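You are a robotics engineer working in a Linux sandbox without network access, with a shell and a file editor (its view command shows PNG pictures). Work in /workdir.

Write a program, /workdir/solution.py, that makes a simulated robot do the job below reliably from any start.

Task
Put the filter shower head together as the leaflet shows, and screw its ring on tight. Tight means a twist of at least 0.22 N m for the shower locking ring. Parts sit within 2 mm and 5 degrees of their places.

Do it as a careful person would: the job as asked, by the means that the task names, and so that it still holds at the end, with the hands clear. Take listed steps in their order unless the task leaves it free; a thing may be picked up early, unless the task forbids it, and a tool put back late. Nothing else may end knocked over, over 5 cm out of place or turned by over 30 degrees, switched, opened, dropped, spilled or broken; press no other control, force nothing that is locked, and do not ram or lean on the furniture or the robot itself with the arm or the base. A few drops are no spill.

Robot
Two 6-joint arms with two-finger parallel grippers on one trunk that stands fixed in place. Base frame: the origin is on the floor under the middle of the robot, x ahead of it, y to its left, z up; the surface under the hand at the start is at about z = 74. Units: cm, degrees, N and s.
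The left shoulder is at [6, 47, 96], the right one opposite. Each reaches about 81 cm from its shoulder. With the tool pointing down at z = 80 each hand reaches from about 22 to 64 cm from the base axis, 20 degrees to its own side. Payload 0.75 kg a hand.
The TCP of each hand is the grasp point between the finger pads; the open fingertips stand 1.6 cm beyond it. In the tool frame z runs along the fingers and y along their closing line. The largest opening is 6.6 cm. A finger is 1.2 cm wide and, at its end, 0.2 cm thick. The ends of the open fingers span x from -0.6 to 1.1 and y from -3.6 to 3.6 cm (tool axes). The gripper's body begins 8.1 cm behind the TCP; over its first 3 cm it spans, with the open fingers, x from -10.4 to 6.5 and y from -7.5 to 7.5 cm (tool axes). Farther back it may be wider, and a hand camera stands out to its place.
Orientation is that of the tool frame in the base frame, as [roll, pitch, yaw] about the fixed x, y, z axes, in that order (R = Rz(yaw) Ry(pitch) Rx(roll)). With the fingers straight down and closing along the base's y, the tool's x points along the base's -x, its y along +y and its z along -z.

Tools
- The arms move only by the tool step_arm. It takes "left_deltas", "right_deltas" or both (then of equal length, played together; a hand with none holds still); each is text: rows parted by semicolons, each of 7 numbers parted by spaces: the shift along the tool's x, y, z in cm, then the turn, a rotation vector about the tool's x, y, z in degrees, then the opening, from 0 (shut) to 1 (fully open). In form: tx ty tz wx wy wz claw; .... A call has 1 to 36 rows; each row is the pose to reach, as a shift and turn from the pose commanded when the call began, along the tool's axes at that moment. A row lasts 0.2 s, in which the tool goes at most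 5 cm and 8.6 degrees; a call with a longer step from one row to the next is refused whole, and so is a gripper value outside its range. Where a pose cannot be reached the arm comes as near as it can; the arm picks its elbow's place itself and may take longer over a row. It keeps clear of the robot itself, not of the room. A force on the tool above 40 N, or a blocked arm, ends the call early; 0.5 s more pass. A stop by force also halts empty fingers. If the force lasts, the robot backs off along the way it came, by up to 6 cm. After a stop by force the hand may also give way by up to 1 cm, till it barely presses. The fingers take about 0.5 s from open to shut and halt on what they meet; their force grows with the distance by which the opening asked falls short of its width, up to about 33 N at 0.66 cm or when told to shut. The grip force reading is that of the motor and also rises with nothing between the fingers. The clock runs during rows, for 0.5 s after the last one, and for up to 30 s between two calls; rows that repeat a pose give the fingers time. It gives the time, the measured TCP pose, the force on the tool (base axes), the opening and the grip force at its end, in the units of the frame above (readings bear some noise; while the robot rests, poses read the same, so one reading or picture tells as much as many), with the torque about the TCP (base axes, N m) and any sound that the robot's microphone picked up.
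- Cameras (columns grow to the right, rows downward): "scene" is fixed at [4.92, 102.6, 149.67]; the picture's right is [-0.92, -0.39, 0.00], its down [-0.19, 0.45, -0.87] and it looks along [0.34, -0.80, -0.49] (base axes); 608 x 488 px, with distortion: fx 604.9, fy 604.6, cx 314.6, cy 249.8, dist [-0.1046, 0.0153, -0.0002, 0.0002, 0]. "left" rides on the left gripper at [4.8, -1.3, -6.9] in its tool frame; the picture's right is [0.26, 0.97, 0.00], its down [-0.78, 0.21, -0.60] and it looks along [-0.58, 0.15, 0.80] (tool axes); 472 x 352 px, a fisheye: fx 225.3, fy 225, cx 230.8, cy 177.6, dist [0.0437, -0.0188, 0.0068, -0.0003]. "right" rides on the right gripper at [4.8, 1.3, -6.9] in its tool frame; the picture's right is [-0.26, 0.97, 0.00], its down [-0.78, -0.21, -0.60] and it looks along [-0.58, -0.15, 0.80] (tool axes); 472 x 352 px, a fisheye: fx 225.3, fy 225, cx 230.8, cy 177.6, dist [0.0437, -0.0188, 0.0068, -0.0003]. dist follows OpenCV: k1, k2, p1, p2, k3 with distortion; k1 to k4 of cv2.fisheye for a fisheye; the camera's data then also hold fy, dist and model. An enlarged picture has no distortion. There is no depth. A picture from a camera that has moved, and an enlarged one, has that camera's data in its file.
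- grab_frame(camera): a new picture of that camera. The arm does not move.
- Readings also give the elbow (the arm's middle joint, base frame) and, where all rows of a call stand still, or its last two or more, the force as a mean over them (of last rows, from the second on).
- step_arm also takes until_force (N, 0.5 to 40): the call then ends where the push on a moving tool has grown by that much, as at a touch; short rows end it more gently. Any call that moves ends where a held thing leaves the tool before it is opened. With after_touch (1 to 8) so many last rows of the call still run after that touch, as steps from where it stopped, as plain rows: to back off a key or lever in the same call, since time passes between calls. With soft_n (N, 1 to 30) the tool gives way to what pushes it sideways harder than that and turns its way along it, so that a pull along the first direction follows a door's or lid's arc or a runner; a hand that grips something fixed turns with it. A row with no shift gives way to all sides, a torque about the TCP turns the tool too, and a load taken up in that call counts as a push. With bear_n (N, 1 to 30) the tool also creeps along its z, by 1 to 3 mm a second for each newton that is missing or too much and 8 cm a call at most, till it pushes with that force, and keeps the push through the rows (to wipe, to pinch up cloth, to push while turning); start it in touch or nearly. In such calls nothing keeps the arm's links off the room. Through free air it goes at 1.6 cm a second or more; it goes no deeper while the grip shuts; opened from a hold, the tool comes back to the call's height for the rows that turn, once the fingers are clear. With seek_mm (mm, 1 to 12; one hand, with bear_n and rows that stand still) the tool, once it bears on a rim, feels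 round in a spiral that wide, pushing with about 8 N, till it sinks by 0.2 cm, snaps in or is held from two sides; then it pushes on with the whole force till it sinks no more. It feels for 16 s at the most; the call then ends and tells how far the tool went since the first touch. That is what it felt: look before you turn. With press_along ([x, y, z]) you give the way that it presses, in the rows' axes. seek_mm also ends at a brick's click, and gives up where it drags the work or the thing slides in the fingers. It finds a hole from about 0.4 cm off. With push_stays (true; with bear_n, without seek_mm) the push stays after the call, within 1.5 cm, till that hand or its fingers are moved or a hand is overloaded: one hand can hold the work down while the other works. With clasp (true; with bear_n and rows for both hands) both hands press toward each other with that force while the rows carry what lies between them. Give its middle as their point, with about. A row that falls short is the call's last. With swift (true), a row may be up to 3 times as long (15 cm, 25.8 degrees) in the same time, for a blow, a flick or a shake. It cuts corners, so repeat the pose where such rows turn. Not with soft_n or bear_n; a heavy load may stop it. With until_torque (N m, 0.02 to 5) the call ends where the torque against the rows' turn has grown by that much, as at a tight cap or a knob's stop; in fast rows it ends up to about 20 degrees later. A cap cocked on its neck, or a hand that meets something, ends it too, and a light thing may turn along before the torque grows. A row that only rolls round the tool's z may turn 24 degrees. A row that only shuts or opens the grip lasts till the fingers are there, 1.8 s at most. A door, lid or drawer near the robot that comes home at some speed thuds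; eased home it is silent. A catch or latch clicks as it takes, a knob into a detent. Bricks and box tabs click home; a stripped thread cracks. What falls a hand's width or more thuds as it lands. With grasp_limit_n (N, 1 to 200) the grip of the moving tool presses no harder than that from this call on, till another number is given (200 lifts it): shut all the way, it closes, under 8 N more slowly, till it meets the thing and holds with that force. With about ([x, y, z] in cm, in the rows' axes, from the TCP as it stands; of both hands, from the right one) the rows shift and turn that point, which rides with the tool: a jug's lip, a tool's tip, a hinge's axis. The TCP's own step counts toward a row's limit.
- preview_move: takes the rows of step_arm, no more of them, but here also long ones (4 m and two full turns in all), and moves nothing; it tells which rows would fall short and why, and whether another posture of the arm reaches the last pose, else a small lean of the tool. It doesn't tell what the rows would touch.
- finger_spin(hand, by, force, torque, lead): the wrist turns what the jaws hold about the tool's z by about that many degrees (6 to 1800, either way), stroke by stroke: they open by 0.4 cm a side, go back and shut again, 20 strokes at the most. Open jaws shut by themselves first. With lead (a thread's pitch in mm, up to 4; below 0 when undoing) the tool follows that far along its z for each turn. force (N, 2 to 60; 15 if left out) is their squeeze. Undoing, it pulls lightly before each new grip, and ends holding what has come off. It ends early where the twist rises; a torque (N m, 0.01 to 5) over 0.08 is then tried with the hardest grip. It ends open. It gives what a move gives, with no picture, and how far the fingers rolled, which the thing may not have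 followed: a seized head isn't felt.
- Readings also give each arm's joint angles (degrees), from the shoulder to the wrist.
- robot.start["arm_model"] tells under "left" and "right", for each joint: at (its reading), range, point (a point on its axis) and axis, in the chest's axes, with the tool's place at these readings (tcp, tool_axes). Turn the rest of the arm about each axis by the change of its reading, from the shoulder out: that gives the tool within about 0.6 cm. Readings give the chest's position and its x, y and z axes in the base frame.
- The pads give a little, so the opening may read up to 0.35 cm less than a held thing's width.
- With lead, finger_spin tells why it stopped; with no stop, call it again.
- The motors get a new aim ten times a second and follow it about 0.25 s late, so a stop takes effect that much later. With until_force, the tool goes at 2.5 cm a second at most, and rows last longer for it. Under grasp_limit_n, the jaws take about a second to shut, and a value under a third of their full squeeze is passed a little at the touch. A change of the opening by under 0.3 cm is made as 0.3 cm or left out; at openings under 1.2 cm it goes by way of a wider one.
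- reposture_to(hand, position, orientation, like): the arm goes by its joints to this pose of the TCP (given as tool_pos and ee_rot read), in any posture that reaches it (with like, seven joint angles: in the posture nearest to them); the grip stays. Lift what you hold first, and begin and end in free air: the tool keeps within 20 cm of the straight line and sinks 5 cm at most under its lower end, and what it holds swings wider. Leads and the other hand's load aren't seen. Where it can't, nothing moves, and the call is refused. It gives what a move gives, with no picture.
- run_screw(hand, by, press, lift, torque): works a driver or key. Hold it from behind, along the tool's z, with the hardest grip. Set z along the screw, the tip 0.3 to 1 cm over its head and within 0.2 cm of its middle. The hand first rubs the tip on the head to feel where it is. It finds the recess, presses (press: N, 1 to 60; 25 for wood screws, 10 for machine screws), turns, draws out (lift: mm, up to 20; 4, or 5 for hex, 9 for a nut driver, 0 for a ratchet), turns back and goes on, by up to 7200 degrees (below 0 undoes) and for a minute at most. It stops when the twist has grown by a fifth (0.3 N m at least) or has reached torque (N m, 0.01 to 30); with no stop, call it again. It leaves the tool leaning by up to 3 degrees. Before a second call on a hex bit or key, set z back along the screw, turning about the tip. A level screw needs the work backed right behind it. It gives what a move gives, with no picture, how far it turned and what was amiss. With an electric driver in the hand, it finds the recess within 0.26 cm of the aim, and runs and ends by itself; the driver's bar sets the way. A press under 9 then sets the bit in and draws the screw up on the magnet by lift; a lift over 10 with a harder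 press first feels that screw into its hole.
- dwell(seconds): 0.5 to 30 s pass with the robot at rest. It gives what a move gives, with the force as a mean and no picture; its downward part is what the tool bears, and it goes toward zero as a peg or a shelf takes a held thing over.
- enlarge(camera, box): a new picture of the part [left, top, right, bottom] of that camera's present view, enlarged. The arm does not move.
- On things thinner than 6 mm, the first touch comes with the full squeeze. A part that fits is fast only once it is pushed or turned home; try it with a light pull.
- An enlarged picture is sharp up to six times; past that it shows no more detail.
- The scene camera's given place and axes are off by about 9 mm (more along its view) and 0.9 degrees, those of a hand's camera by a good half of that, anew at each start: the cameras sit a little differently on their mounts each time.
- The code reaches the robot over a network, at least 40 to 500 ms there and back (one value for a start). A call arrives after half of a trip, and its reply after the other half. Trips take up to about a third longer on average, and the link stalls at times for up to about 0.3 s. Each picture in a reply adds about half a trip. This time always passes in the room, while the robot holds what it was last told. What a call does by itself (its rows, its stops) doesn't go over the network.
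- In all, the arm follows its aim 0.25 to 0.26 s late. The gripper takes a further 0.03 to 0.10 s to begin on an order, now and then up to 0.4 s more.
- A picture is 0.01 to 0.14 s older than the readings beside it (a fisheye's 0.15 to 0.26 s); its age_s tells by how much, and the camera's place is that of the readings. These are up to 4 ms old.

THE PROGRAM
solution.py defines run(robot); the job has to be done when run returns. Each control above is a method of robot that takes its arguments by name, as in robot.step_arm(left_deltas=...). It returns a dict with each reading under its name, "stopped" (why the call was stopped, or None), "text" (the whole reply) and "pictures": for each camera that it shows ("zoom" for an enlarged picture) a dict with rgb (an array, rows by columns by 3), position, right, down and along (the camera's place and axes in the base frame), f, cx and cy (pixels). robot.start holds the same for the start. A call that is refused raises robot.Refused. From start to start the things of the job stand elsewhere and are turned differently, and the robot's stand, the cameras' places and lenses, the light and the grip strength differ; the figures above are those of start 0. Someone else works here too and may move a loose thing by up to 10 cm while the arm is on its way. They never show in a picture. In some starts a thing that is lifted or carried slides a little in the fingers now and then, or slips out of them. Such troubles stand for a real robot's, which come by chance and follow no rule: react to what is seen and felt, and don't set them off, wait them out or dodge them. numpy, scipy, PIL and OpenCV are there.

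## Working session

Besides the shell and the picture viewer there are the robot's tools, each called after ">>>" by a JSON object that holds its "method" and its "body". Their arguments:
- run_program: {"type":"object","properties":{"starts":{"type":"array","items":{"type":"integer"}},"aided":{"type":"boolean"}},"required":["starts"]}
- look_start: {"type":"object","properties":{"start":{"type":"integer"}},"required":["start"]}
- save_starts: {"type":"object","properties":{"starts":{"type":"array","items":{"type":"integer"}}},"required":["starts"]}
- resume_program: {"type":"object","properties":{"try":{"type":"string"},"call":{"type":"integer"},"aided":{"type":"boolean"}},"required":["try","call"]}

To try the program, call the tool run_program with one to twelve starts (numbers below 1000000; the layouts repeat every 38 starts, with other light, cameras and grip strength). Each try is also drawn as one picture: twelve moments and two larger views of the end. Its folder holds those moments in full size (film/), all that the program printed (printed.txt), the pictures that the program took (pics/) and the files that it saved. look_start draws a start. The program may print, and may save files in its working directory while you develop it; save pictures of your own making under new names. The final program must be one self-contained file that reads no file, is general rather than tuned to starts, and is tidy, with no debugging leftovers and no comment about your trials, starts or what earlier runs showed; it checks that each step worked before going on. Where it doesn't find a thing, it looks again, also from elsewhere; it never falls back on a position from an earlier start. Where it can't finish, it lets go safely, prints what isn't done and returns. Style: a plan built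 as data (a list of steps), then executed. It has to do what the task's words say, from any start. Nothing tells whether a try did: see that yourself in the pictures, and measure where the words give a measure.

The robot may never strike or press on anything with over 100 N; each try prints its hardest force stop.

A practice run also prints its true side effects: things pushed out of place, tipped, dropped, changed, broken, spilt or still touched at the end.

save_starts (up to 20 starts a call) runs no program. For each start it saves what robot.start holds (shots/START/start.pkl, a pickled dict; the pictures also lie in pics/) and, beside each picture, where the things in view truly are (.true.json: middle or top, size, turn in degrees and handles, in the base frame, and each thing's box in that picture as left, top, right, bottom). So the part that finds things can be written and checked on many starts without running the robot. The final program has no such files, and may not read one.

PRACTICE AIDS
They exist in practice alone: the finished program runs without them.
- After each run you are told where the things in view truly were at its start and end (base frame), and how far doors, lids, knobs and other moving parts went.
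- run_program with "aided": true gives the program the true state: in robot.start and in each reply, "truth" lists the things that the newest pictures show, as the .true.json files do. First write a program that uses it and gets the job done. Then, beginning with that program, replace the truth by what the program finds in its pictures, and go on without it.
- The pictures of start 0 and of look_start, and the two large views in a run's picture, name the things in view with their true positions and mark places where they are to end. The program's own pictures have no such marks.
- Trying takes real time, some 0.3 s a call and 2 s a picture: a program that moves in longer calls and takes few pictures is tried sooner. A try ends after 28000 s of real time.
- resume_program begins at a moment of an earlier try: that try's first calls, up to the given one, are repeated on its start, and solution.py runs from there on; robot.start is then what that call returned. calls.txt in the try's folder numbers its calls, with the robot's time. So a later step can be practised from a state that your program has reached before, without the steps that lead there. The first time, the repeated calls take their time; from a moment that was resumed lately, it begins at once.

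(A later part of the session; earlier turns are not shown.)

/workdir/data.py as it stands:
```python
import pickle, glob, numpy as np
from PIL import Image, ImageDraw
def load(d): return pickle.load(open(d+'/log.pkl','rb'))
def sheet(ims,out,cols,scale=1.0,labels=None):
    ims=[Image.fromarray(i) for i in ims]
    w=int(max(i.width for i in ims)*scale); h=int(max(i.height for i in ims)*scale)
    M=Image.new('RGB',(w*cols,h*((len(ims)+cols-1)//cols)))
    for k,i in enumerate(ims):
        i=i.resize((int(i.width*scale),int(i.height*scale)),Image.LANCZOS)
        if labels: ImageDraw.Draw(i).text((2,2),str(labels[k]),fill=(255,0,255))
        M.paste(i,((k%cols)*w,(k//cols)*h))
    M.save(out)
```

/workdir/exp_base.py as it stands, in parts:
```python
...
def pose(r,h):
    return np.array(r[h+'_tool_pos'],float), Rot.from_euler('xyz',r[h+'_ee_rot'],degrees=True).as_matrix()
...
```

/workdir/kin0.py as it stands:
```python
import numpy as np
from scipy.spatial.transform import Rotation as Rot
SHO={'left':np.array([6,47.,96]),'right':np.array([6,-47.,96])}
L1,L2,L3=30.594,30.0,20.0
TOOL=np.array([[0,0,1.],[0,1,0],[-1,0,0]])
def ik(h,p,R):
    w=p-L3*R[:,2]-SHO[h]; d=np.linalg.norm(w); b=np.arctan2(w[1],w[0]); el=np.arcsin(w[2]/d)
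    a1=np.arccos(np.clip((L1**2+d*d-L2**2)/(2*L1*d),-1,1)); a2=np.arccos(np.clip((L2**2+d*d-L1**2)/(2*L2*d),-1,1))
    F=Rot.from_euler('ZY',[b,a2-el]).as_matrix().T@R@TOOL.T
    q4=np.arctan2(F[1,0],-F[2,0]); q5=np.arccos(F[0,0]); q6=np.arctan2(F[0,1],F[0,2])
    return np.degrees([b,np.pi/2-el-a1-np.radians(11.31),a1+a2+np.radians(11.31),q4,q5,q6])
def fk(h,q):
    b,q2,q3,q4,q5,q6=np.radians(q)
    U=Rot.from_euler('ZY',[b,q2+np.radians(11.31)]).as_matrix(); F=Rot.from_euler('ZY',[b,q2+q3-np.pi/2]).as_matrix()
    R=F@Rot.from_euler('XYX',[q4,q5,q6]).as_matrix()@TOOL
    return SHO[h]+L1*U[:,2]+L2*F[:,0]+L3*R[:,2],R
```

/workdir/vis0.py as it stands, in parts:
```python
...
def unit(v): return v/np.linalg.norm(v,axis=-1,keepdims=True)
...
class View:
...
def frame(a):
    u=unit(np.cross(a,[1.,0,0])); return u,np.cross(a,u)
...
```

View /workdir/pics/m.png

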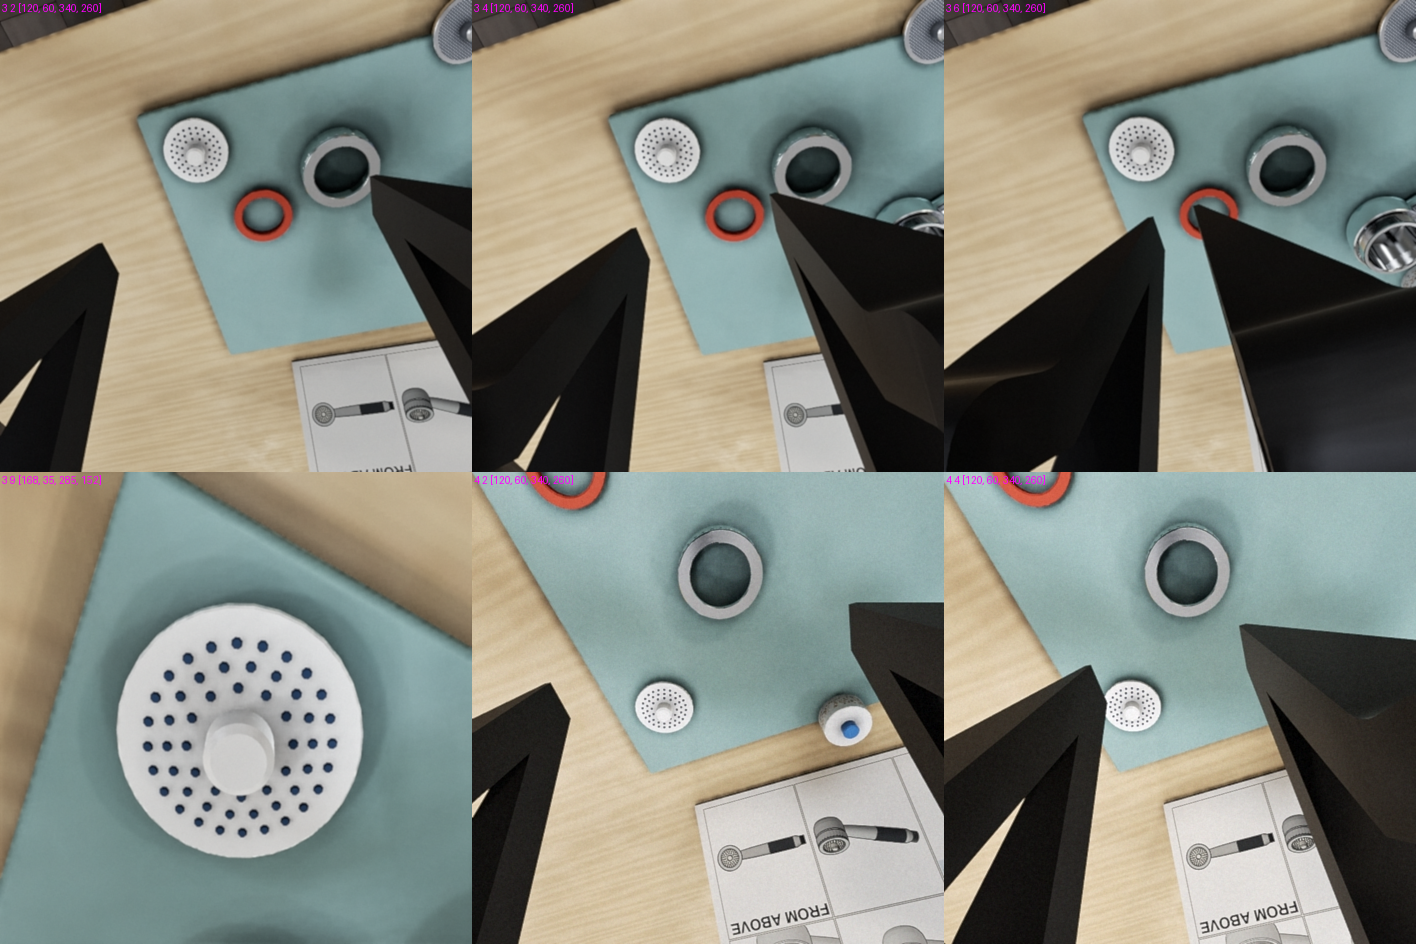

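```bash
cd /workdir; cat > t6.py <<'E'
from data import *
from vis0 import *
from exp_base import pose
from scipy.optimize import least_squares
D=[]
for si,s in enumerate((3,4,5,15)):
    st,log=load(f'runs/006_start{s}'); last=st
    for i,(n,k,r) in enumerate(log[:7]):
        if 'right_tool_pos' in r: last=r
        if r['pictures']:
            pic=r['pictures']['zoom']; v=View(pic); p,R=pose(last,'right')
            eye=R.T@(v.eye-p); Rc=v.R@R
            L=cv2.GaussianBlur(v.rgb.astype(np.float32).max(2),(0,0),.7)
            m=(L<55).astype(np.uint8); m=cv2.morphologyEx(m,cv2.MORPH_OPEN,np.ones((3,3)))
            m=(cv2.dilate(m,np.ones((5,5)))&(L<105)).astype(np.uint8)
            cs,_=cv2.findContours(m,cv2.RETR_EXTERNAL,cv2.CHAIN_APPROX_NONE)
            pts=np.vstack([c[:,0] for c in cs if c[:,0,1].max()>=470 and len(c)>200]).astype(float)
            pts=pts[(pts.min(1)>2)&(pts.max(1)<468)]
            D.append(dict(s=si,v=v,eye=eye,Rc=Rc,o=last['right_opening'],pts=pts))
            if i==2: print(eye.round(2),Rc.round(3).tolist(),v.f,v.c,last['right_opening'])
def corners(g,o,side,zb=-1.0):
    x1,x0,t0,xa,xb,xa2,xb2,t,z=g
    P=np.array([[x1,0,z],[x0,0,z],[x1,t0,z],[x0,t0,z],[xa,0,zb],[xb,0,zb],[xa2,t,zb],[xb2,t,zb]])
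    P[:,1]=side*(P[:,1]+o/2); return P
def pr(d,c,P):
    q=(P-d['eye']-c[:3])@(Rot.from_rotvec(c[3:],degrees=True).as_matrix()@d['Rc']).T
    return d['v'].f*q[:,:2]/q[:,2:]+d['v'].c
from scipy.spatial import ConvexHull
def dist(d,g,c):
    out=[]
    for side in (-1,1):
        H=ConvexHull(pr(d,c,corners(g,d['o'],side))).equations
        out.append((d['pts']@H[:,:2].T+H[:,2]).max(1))
    return np.min(out,0)+.4
g0=np.array([.6,-.6,.2,1.1,-1.1,1.1,-1.1,1.0,1.6])
for d in D:
    tips=pr(d,np.zeros(6),np.array([[0,d['o']/2,1.6],[0,-d['o']/2,1.6]]))
    d['pts']=d['pts'][np.linalg.norm(d['pts'][:,None]-tips,axis=2).min(1)<85]
def res(x):
    g=x[:9]; c=x[9:].reshape(-1,6)
    return np.concatenate([dist(d,g,c[d['s']]) for d in D]+[((g-g0)/[.02,.02,.1,1,1,1,1,1,.02]),(c/[.4,.4,.4,.4,.4,.4]).ravel()])
x=np.r_[g0,np.zeros(24)]
for fs in (8,2,.7):
    r=least_squares(res,x,loss='cauchy',f_scale=fs); x=r.x
print(x[:9].round(2)); print(x[9:].reshape(-1,6).round(2)); print(np.median(np.abs(r.fun)))
ims=[]
for d in D[:6]:
    im=d['v'].rgb.copy()
    for side in (-1,1):
        u=pr(d,x[9:].reshape(-1,6)[d['s']],corners(x[:9],d['o'],side)); u=u[ConvexHull(u).vertices]
        cv2.polylines(im,[(u*16).astype(np.int32)],True,(255,0,255),1,cv2.LINE_AA,4)
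    ims.append(im)
sheet(ims,'pics/m.png',3)
E
python3 t6.py
```

```text
[ 4.74  1.23 -6.93] [[-0.255, 0.967, 0.001], [-0.776, -0.204, -0.596], [-0.576, -0.153, 0.803]] 408.1 [237.3 277.6] 6.6
[ 4.76  1.28 -6.95] [[-0.257, 0.967, -0.001], [-0.776, -0.206, -0.596], [-0.576, -0.152, 0.803]] 408.1 [237.3 277.6] 6.6
[ 4.84  1.2  -6.94] [[-0.256, 0.967, -0.0], [-0.775, -0.205, -0.598], [-0.578, -0.153, 0.801]] 408.1 [237.3 277.6] 6.6
[ 4.74  1.27 -6.92] [[-0.257, 0.966, -0.001], [-0.776, -0.207, -0.596], [-0.577, -0.152, 0.803]] 408.1 [237.3 277.6] 6.6
[ 0.52 -0.48  0.   -0.85 -0.83  1.32  1.36  0.93  2.19]
[[-0.05 -0.32  0.17 -1.37 -2.16 -2.05]
 [-0.79 -0.87  0.6  -0.08 -5.05 -1.83]
 [-0.27 -0.4   0.13 -1.1  -2.01 -1.12]
 [-0.43  0.44  0.76  3.66  7.1  -0.18]]
1.8397003982097062
```

View /workdir/pics/m.png

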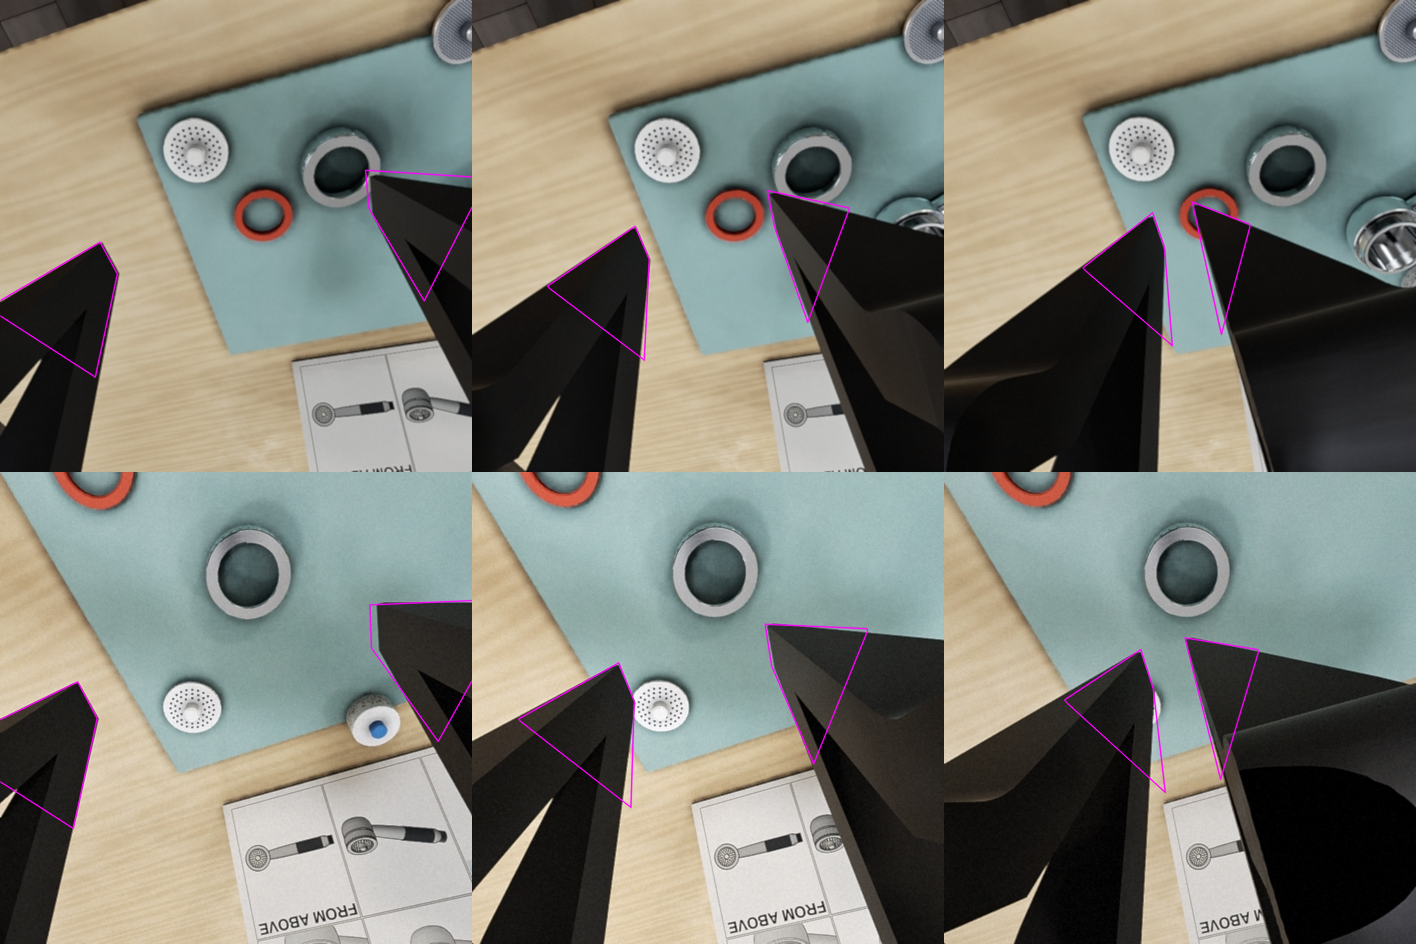

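```bash
cd /workdir; cat > t7.py <<'E'
exec(open('t6.py').read().split('def corners')[0])
np.set_printoptions(suppress=True,linewidth=150)
def lines(d):
    v=d['v']; L=cv2.GaussianBlur(v.rgb.astype(np.float32).max(2),(0,0),.7)
    m=(L<60).astype(np.uint8); m=cv2.morphologyEx(m,cv2.MORPH_OPEN,np.ones((3,3)))
    cs,_=cv2.findContours(m,cv2.RETR_EXTERNAL,cv2.CHAIN_APPROX_NONE)
    cs=sorted([c for c in cs if c[:,0,1].max()>=470 and len(c)>200],key=lambda c:c[:,0,0].mean())
    return [cv2.approxPolyDP(c,2,True)[:,0] for c in cs]
for d in D:
    print(d['s'],d['o'],[l[l[:,1]<330].tolist() for l in lines(d)])
E
python3 t7.py | cut -c1-260
```

```text
[ 4.74  1.23 -6.93] [[-0.255, 0.967, 0.001], [-0.776, -0.204, -0.596], [-0.576, -0.153, 0.803]] 408.1 [237.3 277.6] 6.6
[ 4.76  1.28 -6.95] [[-0.257, 0.967, -0.001], [-0.776, -0.206, -0.596], [-0.576, -0.152, 0.803]] 408.1 [237.3 277.6] 6.6
[ 4.84  1.2  -6.94] [[-0.256, 0.967, -0.0], [-0.775, -0.205, -0.598], [-0.578, -0.153, 0.801]] 408.1 [237.3 277.6] 6.6
[ 4.74  1.27 -6.92] [[-0.257, 0.966, -0.001], [-0.776, -0.207, -0.596], [-0.577, -0.152, 0.803]] 408.1 [237.3 277.6] 6.6
0 6.6 [[[101, 244], [0, 302], [117, 272]]]
0 3.3 [[[163, 229], [176, 265], [175, 256]], [[299, 194], [347, 258], [346, 263], [349, 264], [346, 266], [345, 277], [348, 280], [344, 281], [344, 285], [347, 286], [345, 290], [324, 259], [322, 261], [471, 230], [467, 229], [468, 236], [465, 233], [441, 230]
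0 0.99 [[[208, 218], [202, 219], [219, 249]], [[251, 205], [254, 223], [252, 228], [258, 233], [284, 326], [471, 288], [459, 289], [440, 283], [408, 267], [287, 219], [283, 215]]]
1 6.6 [[[77, 212], [53, 223], [0, 260], [0, 328], [14, 316], [17, 317], [96, 245]]]
1 3.3 [[[146, 195], [131, 200], [0, 271], [81, 326], [161, 235]], [[298, 154], [353, 202], [353, 219], [359, 219], [356, 221], [359, 232], [365, 234], [365, 239], [373, 242], [371, 248], [377, 247], [382, 252], [379, 254], [383, 259], [382, 267], [389, 268], [
1 1.0 [[[196, 182], [185, 185], [0, 293], [209, 220]], [], [[243, 168], [276, 272], [279, 274], [281, 265], [290, 285], [455, 320], [458, 316], [469, 317], [471, 314], [471, 213], [463, 214], [382, 194], [251, 167]]]
2 6.6 [[[104, 233], [90, 238], [0, 287], [119, 266]]]
2 3.29 [[[167, 219], [160, 220], [0, 318], [179, 255]], [[379, 145], [376, 149], [384, 151], [387, 156], [381, 163], [360, 172], [357, 171], [358, 160], [352, 166], [350, 182], [362, 195], [360, 197], [337, 190], [305, 186], [305, 195], [311, 196], [341, 228],
2 0.99 [[[212, 208], [192, 219], [222, 239]], [[281, 294]], [[256, 197], [259, 212], [297, 313], [305, 313], [471, 270], [463, 272], [462, 269], [408, 248]]]
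3 6.6 [[[124, 212], [0, 277], [64, 328], [139, 243]]]
3 3.3 [[[189, 197], [180, 200], [0, 310], [201, 229]], [[333, 162], [338, 168], [393, 204], [390, 207], [394, 210], [389, 210], [395, 223], [392, 230], [387, 223], [381, 222], [379, 225], [374, 222], [374, 218], [368, 218], [363, 212], [353, 210], [347, 201], 
3 1.0 [[[237, 185], [230, 186], [30, 326], [246, 221]], [[281, 174], [304, 208], [300, 210], [296, 203], [288, 199], [288, 213], [300, 249], [304, 248], [471, 214], [287, 173]]]
```

```bash
cd /workdir; cat > t7.py <<'E'
exec(open('t6.py').read().split('def corners')[0])
np.set_printoptions(suppress=True,linewidth=150)
from scipy.spatial import ConvexHull
def corners(g,o,side,zb=-1.0):
    x1,x0,t0,xa,xb,xa2,xb2,t,z,y0,yb=g
    P=np.array([[x1,y0,z],[x0,y0,z],[x1,t0,z],[x0,t0,z],[xa,yb,zb],[xb,yb,zb],[xa2,t,zb],[xb2,t,zb]])
    P[:,1]=side*(P[:,1]+o/2); return P
def pr(d,c,P):
    q=(P-d['eye']-c[:3])@(Rot.from_rotvec(c[3:],degrees=True).as_matrix()@d['Rc']).T
    return d['v'].f*q[:,:2]/q[:,2:]+d['v'].c
def dist(d,g,c):
    out=[]
    for side in (-1,1):
        H=ConvexHull(pr(d,c,corners(g,d['o'],side))).equations
        out.append((d['pts']@H[:,:2].T+H[:,2]).max(1))
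    return np.min(out,0)
for d in D:
    v=d['v']; L=cv2.GaussianBlur(v.rgb.astype(np.float32).max(2),(0,0),.8)
    m=(L<100).astype(np.uint8)
    cs,_=cv2.findContours(m,cv2.RETR_EXTERNAL,cv2.CHAIN_APPROX_NONE)
    pts=np.vstack([c[:,0] for c in cs if c[:,0,1].max()>=470 and len(c)>200]).astype(float)
    pts=pts[(pts.min(1)>3)&(pts.max(1)<468)]
    tips=pr(d,np.zeros(6),np.array([[0,d['o']/2,1.6],[0,-d['o']/2,1.6]]))
    pts=pts[np.linalg.norm(pts[:,None]-tips,axis=2).min(1)<80]
    G=np.dstack([cv2.Sobel(L,-1,1,0),cv2.Sobel(L,-1,0,1)]); n=unit(v.at(G,pts[None])[0])
    off=np.arange(-3,3.1,1); g=v.at(np.linalg.norm(G,axis=2),pts[:,None]+n[:,None]*off[:,None])**2
    d['pts']=pts+n*((g*off).sum(1)/g.sum(1))[:,None]
g0=np.array([.6,-.6,.2,1.1,-.8,1.1,-.8,1.0,1.6,0,0])
def res(x,fs):
    g=x[:11]; c=x[11:].reshape(-1,6)
    e=np.concatenate([dist(d,g,c[d['s']]) for d in D])
    return np.concatenate([np.sign(e)*np.sqrt(np.log1p((e/fs)**2))*.5,((g-g0)/[.1,.1,.1,1,1,1,1,1,.1,.1,.1]),(c/[.3,.3,.3,.3,.3,.3]).ravel()])
x=np.r_[g0,np.zeros(24)]
for fs in (10,4,1.5,.7):
    r=least_squares(res,x,args=(fs,),max_nfev=30); x=r.x
    print(x[:11].round(2)); 
print(x[11:].reshape(-1,6).round(2)); print([np.median(np.abs(dist(d,x[:11],x[11:].reshape(-1,6)[d['s']]))).round(2) for d in D])
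ims=[]
for d in D[:6]:
    im=d['v'].rgb.copy()
    for side in (-1,1):
        u=pr(d,x[11:].reshape(-1,6)[d['s']],corners(x[:11],d['o'],side)); u=u[ConvexHull(u).vertices]
        cv2.polylines(im,[(u*16).astype(np.int32)],True,(255,0,255),1,cv2.LINE_AA,4)
    ims.append(im)
sheet(ims,'pics/m.png',3)
E
python3 t7.py | tail -9
```

```text
[ 0.61 -0.46  0.19  1.08 -1.24  0.82  0.98  1.54  1.64 -0.02  0.22]
[ 0.58 -0.43  0.16  1.1  -1.36  0.93  1.03  1.5   1.71 -0.02  0.25]
[ 0.58 -0.41  0.15  1.08 -1.42  1.11 -0.8   1.47  1.84 -0.01  0.27]
[ 0.58 -0.41  0.16 -0.28 -1.43  1.16 -0.8   1.46  1.94 -0.    0.28]
[[ 0.13  0.15  0.15  0.08  0.18 -0.83]
 [-0.96 -0.1   0.6   0.08 -0.36 -0.14]
 [-0.18 -0.02  0.1  -0.39 -0.08  0.65]
 [-0.36 -0.67  0.03  0.47  0.39  0.6 ]]
[np.float64(0.17), np.float64(0.71), np.float64(0.83), np.float64(0.36), np.float64(0.41), np.float64(0.19), np.float64(0.05), np.float64(0.23), np.float64(0.22), np.float64(0.18), np.float64(0.75), np.float64(0.78)]
```

```bash
cd /workdir; python3 - <<'E'
from data import *
import numpy as np
st,log=load('runs/006_start3')
p=log[2][2]['pictures']['zoom']
print({k:v for k,v in p.items() if k!='rgb'})
print({k:v for k,v in st['pictures']['right'].items() if k!='rgb'})
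print(st['arm_model']['right'])
st,log=load('runs/004_start7')
ims=[r['pictures']['zoom']['rgb'] for n,k,r in log if r['pictures'] and 'zoom' in r['pictures']]
st,log=load('runs/004_start8')
ims+=[r['pictures']['zoom']['rgb'] for n,k,r in log if r['pictures'] and 'zoom' in r['pictures']]
print(len(ims))
sheet(ims[:16],'pics/m.png',4,.6)
E
ls runs/002_start0/pics runs/003_start2/pics
```

```text
{'position': array([ 30.89, -11.87, 107.15]), 'right': array([0.2546, 0.967 , 0.0049]), 'down': array([ 0.7744, -0.2069,  0.598 ]), 'along': array([ 0.5793, -0.1485, -0.8015]), 'f': 408.1, 'cx': 237.8, 'cy': 278.1, 'age_s': 0.198}
{'position': array([ 28.14, -11.88, 106.74]), 'right': array([ 0.2547,  0.9669, -0.0135]), 'down': array([ 0.7816, -0.1976,  0.5916]), 'along': array([ 0.5693, -0.1613, -0.8062]), 'f': 225.3, 'cx': 230.8, 'cy': 177.6, 'fy': 225.0, 'dist': array([ 0.0437, -0.0188,  0.0068, -0.0003]), 'model': 'fisheye', 'age_s': 0.205}
{'at': [51.56, 15.28, 0.0, 81.66, 0.03, 83.83, 51.48], 'range': [[-175.0, 175.0], [-104.0, 70.0], [0.0, 0.0], [2.0, 178.0], [-175.0, 175.0], [-105.0, 126.0], [-175.0, 175.0]], 'point': [[6.0, -47.0, -4.81], [6.0, -47.0, 0.0], [6.0, -47.0, 0.0], [14.49, -36.31, 27.37], [26.83, -20.76, 24.96], [33.0, -12.98, 23.75], [32.91, -13.09, 13.27]], 'axis': [[0.0, 0.0, 1.0], [-0.7832, 0.6217, 0.0], [0.0, 0.0, 0.0], [-0.7832, 0.6217, 0.0], [0.6172, 0.7775, -0.1208], [-0.7832, 0.6218, 0.0006], [-0.0088, -0.0102, -0.9999]], 'slides': [False, False, False, False, False, False, False], 'tcp': [32.83, -13.19, 3.77], 'tool_axes': [[-1.0, -0.0005, 0.008], [-0.0005, 0.9999, -0.0102], [-0.008, -0.0102, -0.9999]]}
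24
runs/002_start0/pics:
000_left.json
000_left.png
000_right.json
000_right.png
000_scene.json
000_scene.png
001_zoom.json
001_zoom.png
002_zoom.json
002_zoom.png
003_zoom.json
003_zoom.png
004_zoom.json
004_zoom.png
005_zoom.json
005_zoom.png
006_zoom.json
006_zoom.png
007_zoom.json
007_zoom.png
009_zoom.json
009_zoom.png
010_zoom.json
010_zoom.png

runs/003_start2/pics:
000_left.json
000_left.png
000_right.json
000_right.png
000_scene.json
000_scene.png
005_zoom.json
005_zoom.png
006_zoom.json
006_zoom.png
008_zoom.json
008_zoom.png
009_scene.json
009_scene.png
```

View /workdir/pics/m.png

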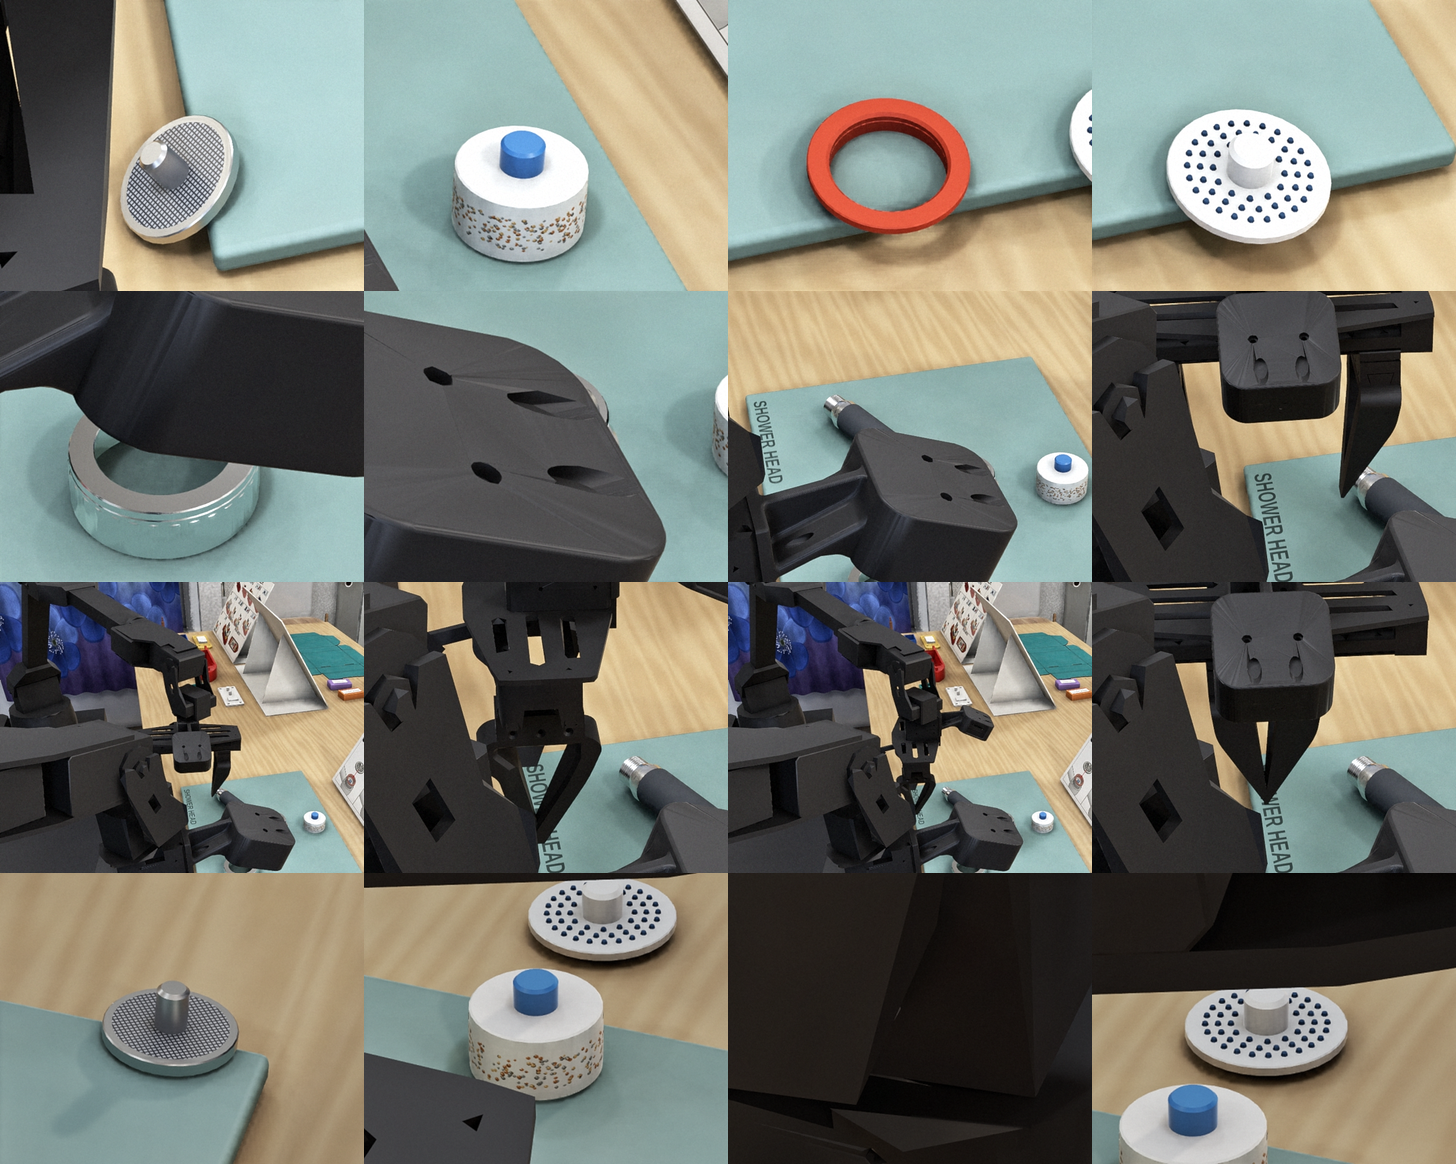

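```bash
cd /workdir; mkdir -p src; cat > src/a_geom.py <<'E'
"""Put the filter shower head together and screw its locking ring on tight.

Units are cm, degrees, N and s.  A pose is a 4x4 matrix in the base frame.
"""
from dataclasses import dataclass

import cv2
import numpy as np
from scipy.optimize import least_squares
from scipy.spatial.transform import Rotation


class Trouble(Exception):
    """A step did not work out."""


# ---------------------------------------------------------------- geometry

UP = np.array([0.0, 0.0, 1.0])
norm = np.linalg.norm
inv = np.linalg.inv


def unit(v):
    return v / norm(v, axis=-1, keepdims=True)


def pose(place=(0, 0, 0), axes=np.eye(3)):
    T = np.eye(4)
    T[:3, :3], T[:3, 3] = axes, place
    return T


def shift(x=0.0, y=0.0, z=0.0):
    return pose((x, y, z))


def turn(axis, degrees):
    i, j = {"x": (1, 2), "y": (2, 0), "z": (0, 1)}[axis]
    T = np.eye(4)
    T[i, i] = T[j, j] = np.cos(np.radians(degrees))
    T[j, i] = np.sin(np.radians(degrees))
    T[i, j] = -T[j, i]
    return T


def twist(step):
    """The pose for a shift and a rotation vector."""
    return pose(step[:3], Rotation.from_rotvec(step[3:], degrees=True).as_matrix())


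def step_between(A, B):
    """Shift and rotation vector that lead from A to B, in A's axes."""
    D = inv(A) @ B
    return np.r_[D[:3, 3], Rotation.from_matrix(D[:3, :3]).as_rotvec(degrees=True)]


def stood(T, axis=UP):
    """T turned about its origin, the short way, till its z lies along axis."""
    across = np.cross(T[:3, 2], axis)
    spin = across * angle(T[:3, 2], axis) / max(norm(across), 1e-9)
    return pose(T[:3, 3], Rotation.from_rotvec(spin, degrees=True).as_matrix() @ T[:3, :3])


def angle(a, b):
    return np.degrees(np.arccos(np.clip(unit(a) @ unit(b), -1, 1)))


def apply(T, points):
    return np.asarray(points) @ T[:3, :3].T + T[:3, 3]


def apart(A, B):
    """Level distance between two poses."""
    return norm(A[:2, 3] - B[:2, 3])


E
cat > src/b_arm.py <<'E'
# -------------------------------------------------------------------- arms

SHOULDER = {"left": np.array([6.0, 47.0, 96.0]), "right": np.array([6.0, -47.0, 96.0])}
UPPER_ARM, FOREARM, HAND, ELBOW_SET = 30.594, 30.0, 20.0, 11.31
FULL_OPENING = 6.6
SAG = np.array([0.03, 0.5, 0.0, 0.25, 0.0, -0.18])
PLAY = np.array([0.15, 1.05, 0.42, 0.08, 0.21, 0.18])
FINGERS_DOWN = turn("y", 180)


def forward(side, q):
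    """Tool pose for base, shoulder, elbow, forearm roll, wrist pitch and spin."""
    return (shift(*SHOULDER[side]) @ turn("z", q[0]) @ turn("y", q[1] + ELBOW_SET)
            @ shift(z=UPPER_ARM) @ turn("y", q[2] - ELBOW_SET) @ shift(z=FOREARM)
            @ turn("z", q[3]) @ turn("y", q[4]) @ turn("z", q[5]) @ shift(z=HAND))


def inverse(side, T):
    wrist = T[:3, 3] - HAND * T[:3, 2] - SHOULDER[side]
    span = min(norm(wrist), UPPER_ARM + FOREARM - 1e-3)
    base = np.degrees(np.arctan2(wrist[1], wrist[0]))
    slope = np.degrees(np.arctan2(norm(wrist[:2]), wrist[2]))
    rise, fall = (np.degrees(np.arccos((a * a + span * span - b * b) / (2 * a * span)))
                  for a, b in ((UPPER_ARM, FOREARM), (FOREARM, UPPER_ARM)))
    W = (turn("z", base) @ turn("y", slope + fall)).T[:3, :3] @ T[:3, :3]
    wrist_joints = np.arctan2(W[1, 2], W[0, 2]), np.arccos(W[2, 2]), np.arctan2(W[2, 1], -W[2, 0])
    return np.r_[base, slope - rise - ELBOW_SET, rise + fall + ELBOW_SET, np.degrees(wrist_joints)]


def camera_pose(picture):
    U, _, V = np.linalg.svd(np.array([picture[k] for k in ("right", "down", "along")]).T)
    return pose(picture["position"], U @ V)


class Arm:
    """One arm with its camera; takes and gives poses freed of the readings' errors."""

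    def __init__(self, robot, side):
        self.robot, self.side = robot, side
        self.error = np.zeros(6)
        self.sightings = []
        self.play = PLAY.copy()
        self.claw = 1.0
        self.read(robot.start)
        self.lose_command()
        self.lens = robot.start["pictures"][side]
        self.given_mount = inv(forward(side, self.joints)) @ camera_pose(self.lens)
        self.mount = self.given_mount.copy()

    def read(self, reply):
        axes = Rotation.from_euler("xyz", reply[self.side + "_ee_rot"], degrees=True).as_matrix()
        self.joints = inverse(self.side, pose(reply[self.side + "_tool_pos"], axes))
        self.opening = reply[self.side + "_opening"]

    def lose_command(self):
        self.way = np.zeros(6)
        self.command = self.joints - SAG

    @property
    def pose(self):
        return forward(self.side, self.joints + self.error)

    def solve(self, T):
        return inverse(self.side, T) - self.error

    def strain(self, T):
        """Degrees by which a pose lies outside the joints' comfortable ranges."""
        q = self.solve(T)
        low, high = (-90, -40, 36, -80, 12, -165), (90, 68, 150, 80, 122, 165)
        beyond = max(0, norm(T[:3, 3] - HAND * T[:3, 2] - SHOULDER[self.side]) - 60)
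        return np.maximum(np.maximum(low - q, q - high), 0).sum() + 10 * beyond

    def calibrate(self, seen, height=None):
        """Learn the joints' zero errors from a thing that is known to stand level."""
        self.sightings.append((self.joints, inv(self.pose) @ seen, height))

        def misfit(error):
            out = [error / 2.0]
            for joints, in_tool, z in self.sightings:
                T = forward(self.side, joints + error) @ in_tool
                out += [np.degrees(T[:2, 2]) / 0.6, [] if z is None else [(T[2, 3] - z) / 0.25]]
            return np.concatenate(out)

        self.error = least_squares(misfit, self.error, loss="soft_l1", f_scale=2).x
        return self.pose @ self.sightings[-1][1]

    def path(self, targets, pace):
        """Joint readings along straight lines through the targets."""
        here, out = self.joints, []
        for target in targets:
            there = self.solve(target)
            A, B = forward(self.side, here), forward(self.side, there)
            rows = max(norm(B[:3, 3] - A[:3, 3]) / pace, abs(there[5] - here[5]) / 7.5,
                       norm(step_between(A, B)[3:]) / 7.5, 1)
            for s in np.linspace(0, 1, int(np.ceil(rows)) + 1)[1:]:
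                T = forward(self.side, here + s * (there - here))
                T[:3, 3] = A[:3, 3] + s * (B[:3, 3] - A[:3, 3])
                out.append(inverse(self.side, T))
            here = there
        return out

    def send(self, commands, **options):
        """Play joint commands as rows of step_arm."""
        poses = [forward(self.side, self.command)]
        for q in commands:
            A = poses[-1]
            step = step_between(A, forward(self.side, q))
            parts = int(max(norm(step[:3]) / 4.9, norm(step[3:]) / 8.4)) + 1
            poses += [A @ twist(step * (i + 1) / parts) for i in range(parts)]
        for first in range(0, len(poses) - 1, 36):
            rows = [np.r_[step_between(poses[first], T), self.claw] for T in poses[first + 1:first + 37]]
            text = ";".join(" ".join(f"{value:.3f}" for value in row) for row in rows)
            reply = self.robot.step_arm(**{self.side + "_deltas": text}, **options)
            self.read(reply)
            if reply["stopped"]:
                self.lose_command()
                return reply["stopped"]
        self.command = commands[-1]
        return None

    def move(self, *targets, pace=3.5, opening=None, free=True):
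        """Go through the targets, leading each joint by its friction; gives the shortfall."""
        if opening is not None:
            self.claw = opening / FULL_OPENING
        start = last = self.joints
        commands = []
        for q in self.path(targets, pace):
            moving = abs(q - last) > 0.03
            self.way = np.where(moving, np.sign(q - last), self.way)
            last = np.where(moving, q, last)
            commands.append(last - SAG + self.way * self.play)
        stopped = self.send(commands + commands[-1:])
        if stopped:
            raise Trouble(f"the {self.side} arm was stopped: {stopped}")
        if free:
            if abs(last - start).max() < 3:
                self.play = np.clip(self.play + self.way * (last - self.joints) / 2, PLAY / 2, PLAY * 2)
            self.command = self.joints - SAG + self.way * self.play
        return targets[-1][:3, 3] - self.pose[:3, 3]

    def settle(self, *targets, within=0.05, **options):
        miss = self.move(*targets, **options)
        for _ in range(4):
            if norm(miss) < within:
                break
            miss = self.move(targets[-1])
        return miss

    def grip(self, opening, **options):
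        self.claw = opening / FULL_OPENING
        self.send([self.command] * 3, **options)
        return self.opening

    def box_around(self, point, radius):
        """The part of the fisheye picture that shows a ball around a point."""
        v = apply(inv(self.pose @ self.mount), point)
        off = np.radians(angle(v, UP))
        bend = 1 + self.lens["dist"] @ off ** np.array([2, 4, 6, 8])
        middle = self.lens["f"] * off * bend * unit(v[:2]) + (self.lens["cx"], self.lens["cy"])
        half = min(self.lens["f"] * radius / norm(v), 150)
        size = np.array(self.lens["rgb"].shape[1::-1])
        middle = np.clip(middle, half, size - half)
        return [int(c) for c in np.r_[middle - half, middle + half]]

    def look(self, box):
        picture = self.robot.enlarge(camera=self.side, box=box)["pictures"]["zoom"]
        self.joints = inverse(self.side, camera_pose(picture) @ inv(self.given_mount))
        return View(picture, self.pose @ self.mount)


E
python3 - <<'E'
exec(open('src/a_geom.py').read()+open('src/b_arm.py').read())
import kin0
rng=np.random.default_rng(0)
for i in range(3):
    q=np.array([30,20,80,10,70,20])+rng.normal(size=6)*15
    T=forward('right',q); p,R=kin0.fk('right',q)
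    print(np.abs(T[:3,3]-p).max(),np.abs(T[:3,:3]-R).max(),np.abs(inverse('right',T)-q).max())
for d in (56,57,58,59,59.5,60): print(d,inverse('right',shift(6+d,-47,77)@FINGERS_DOWN).round(1))
E
```

```text
1.4210854715202004e-14 3.3306690738754696e-16 2.842170943040401e-14
1.4210854715202004e-14 1.6653345369377348e-16 4.263256414560601e-14
0.0 1.1102230246251565e-16 4.973799150320701e-14
56 [ 0.  55.5 56.2  0.  68.4  0. ]
57 [ 0.  58.1 50.9  0.  71.   0. ]
58 [ 0.  61.1 44.9  0.  74.   0. ]
59 [ 0.  64.7 37.6  0.  77.7  0. ]
59.5 [ 0. 67. 33.  0. 80.  0.]
60 [ 0.  69.8 27.3  0.  82.9  0. ]
```

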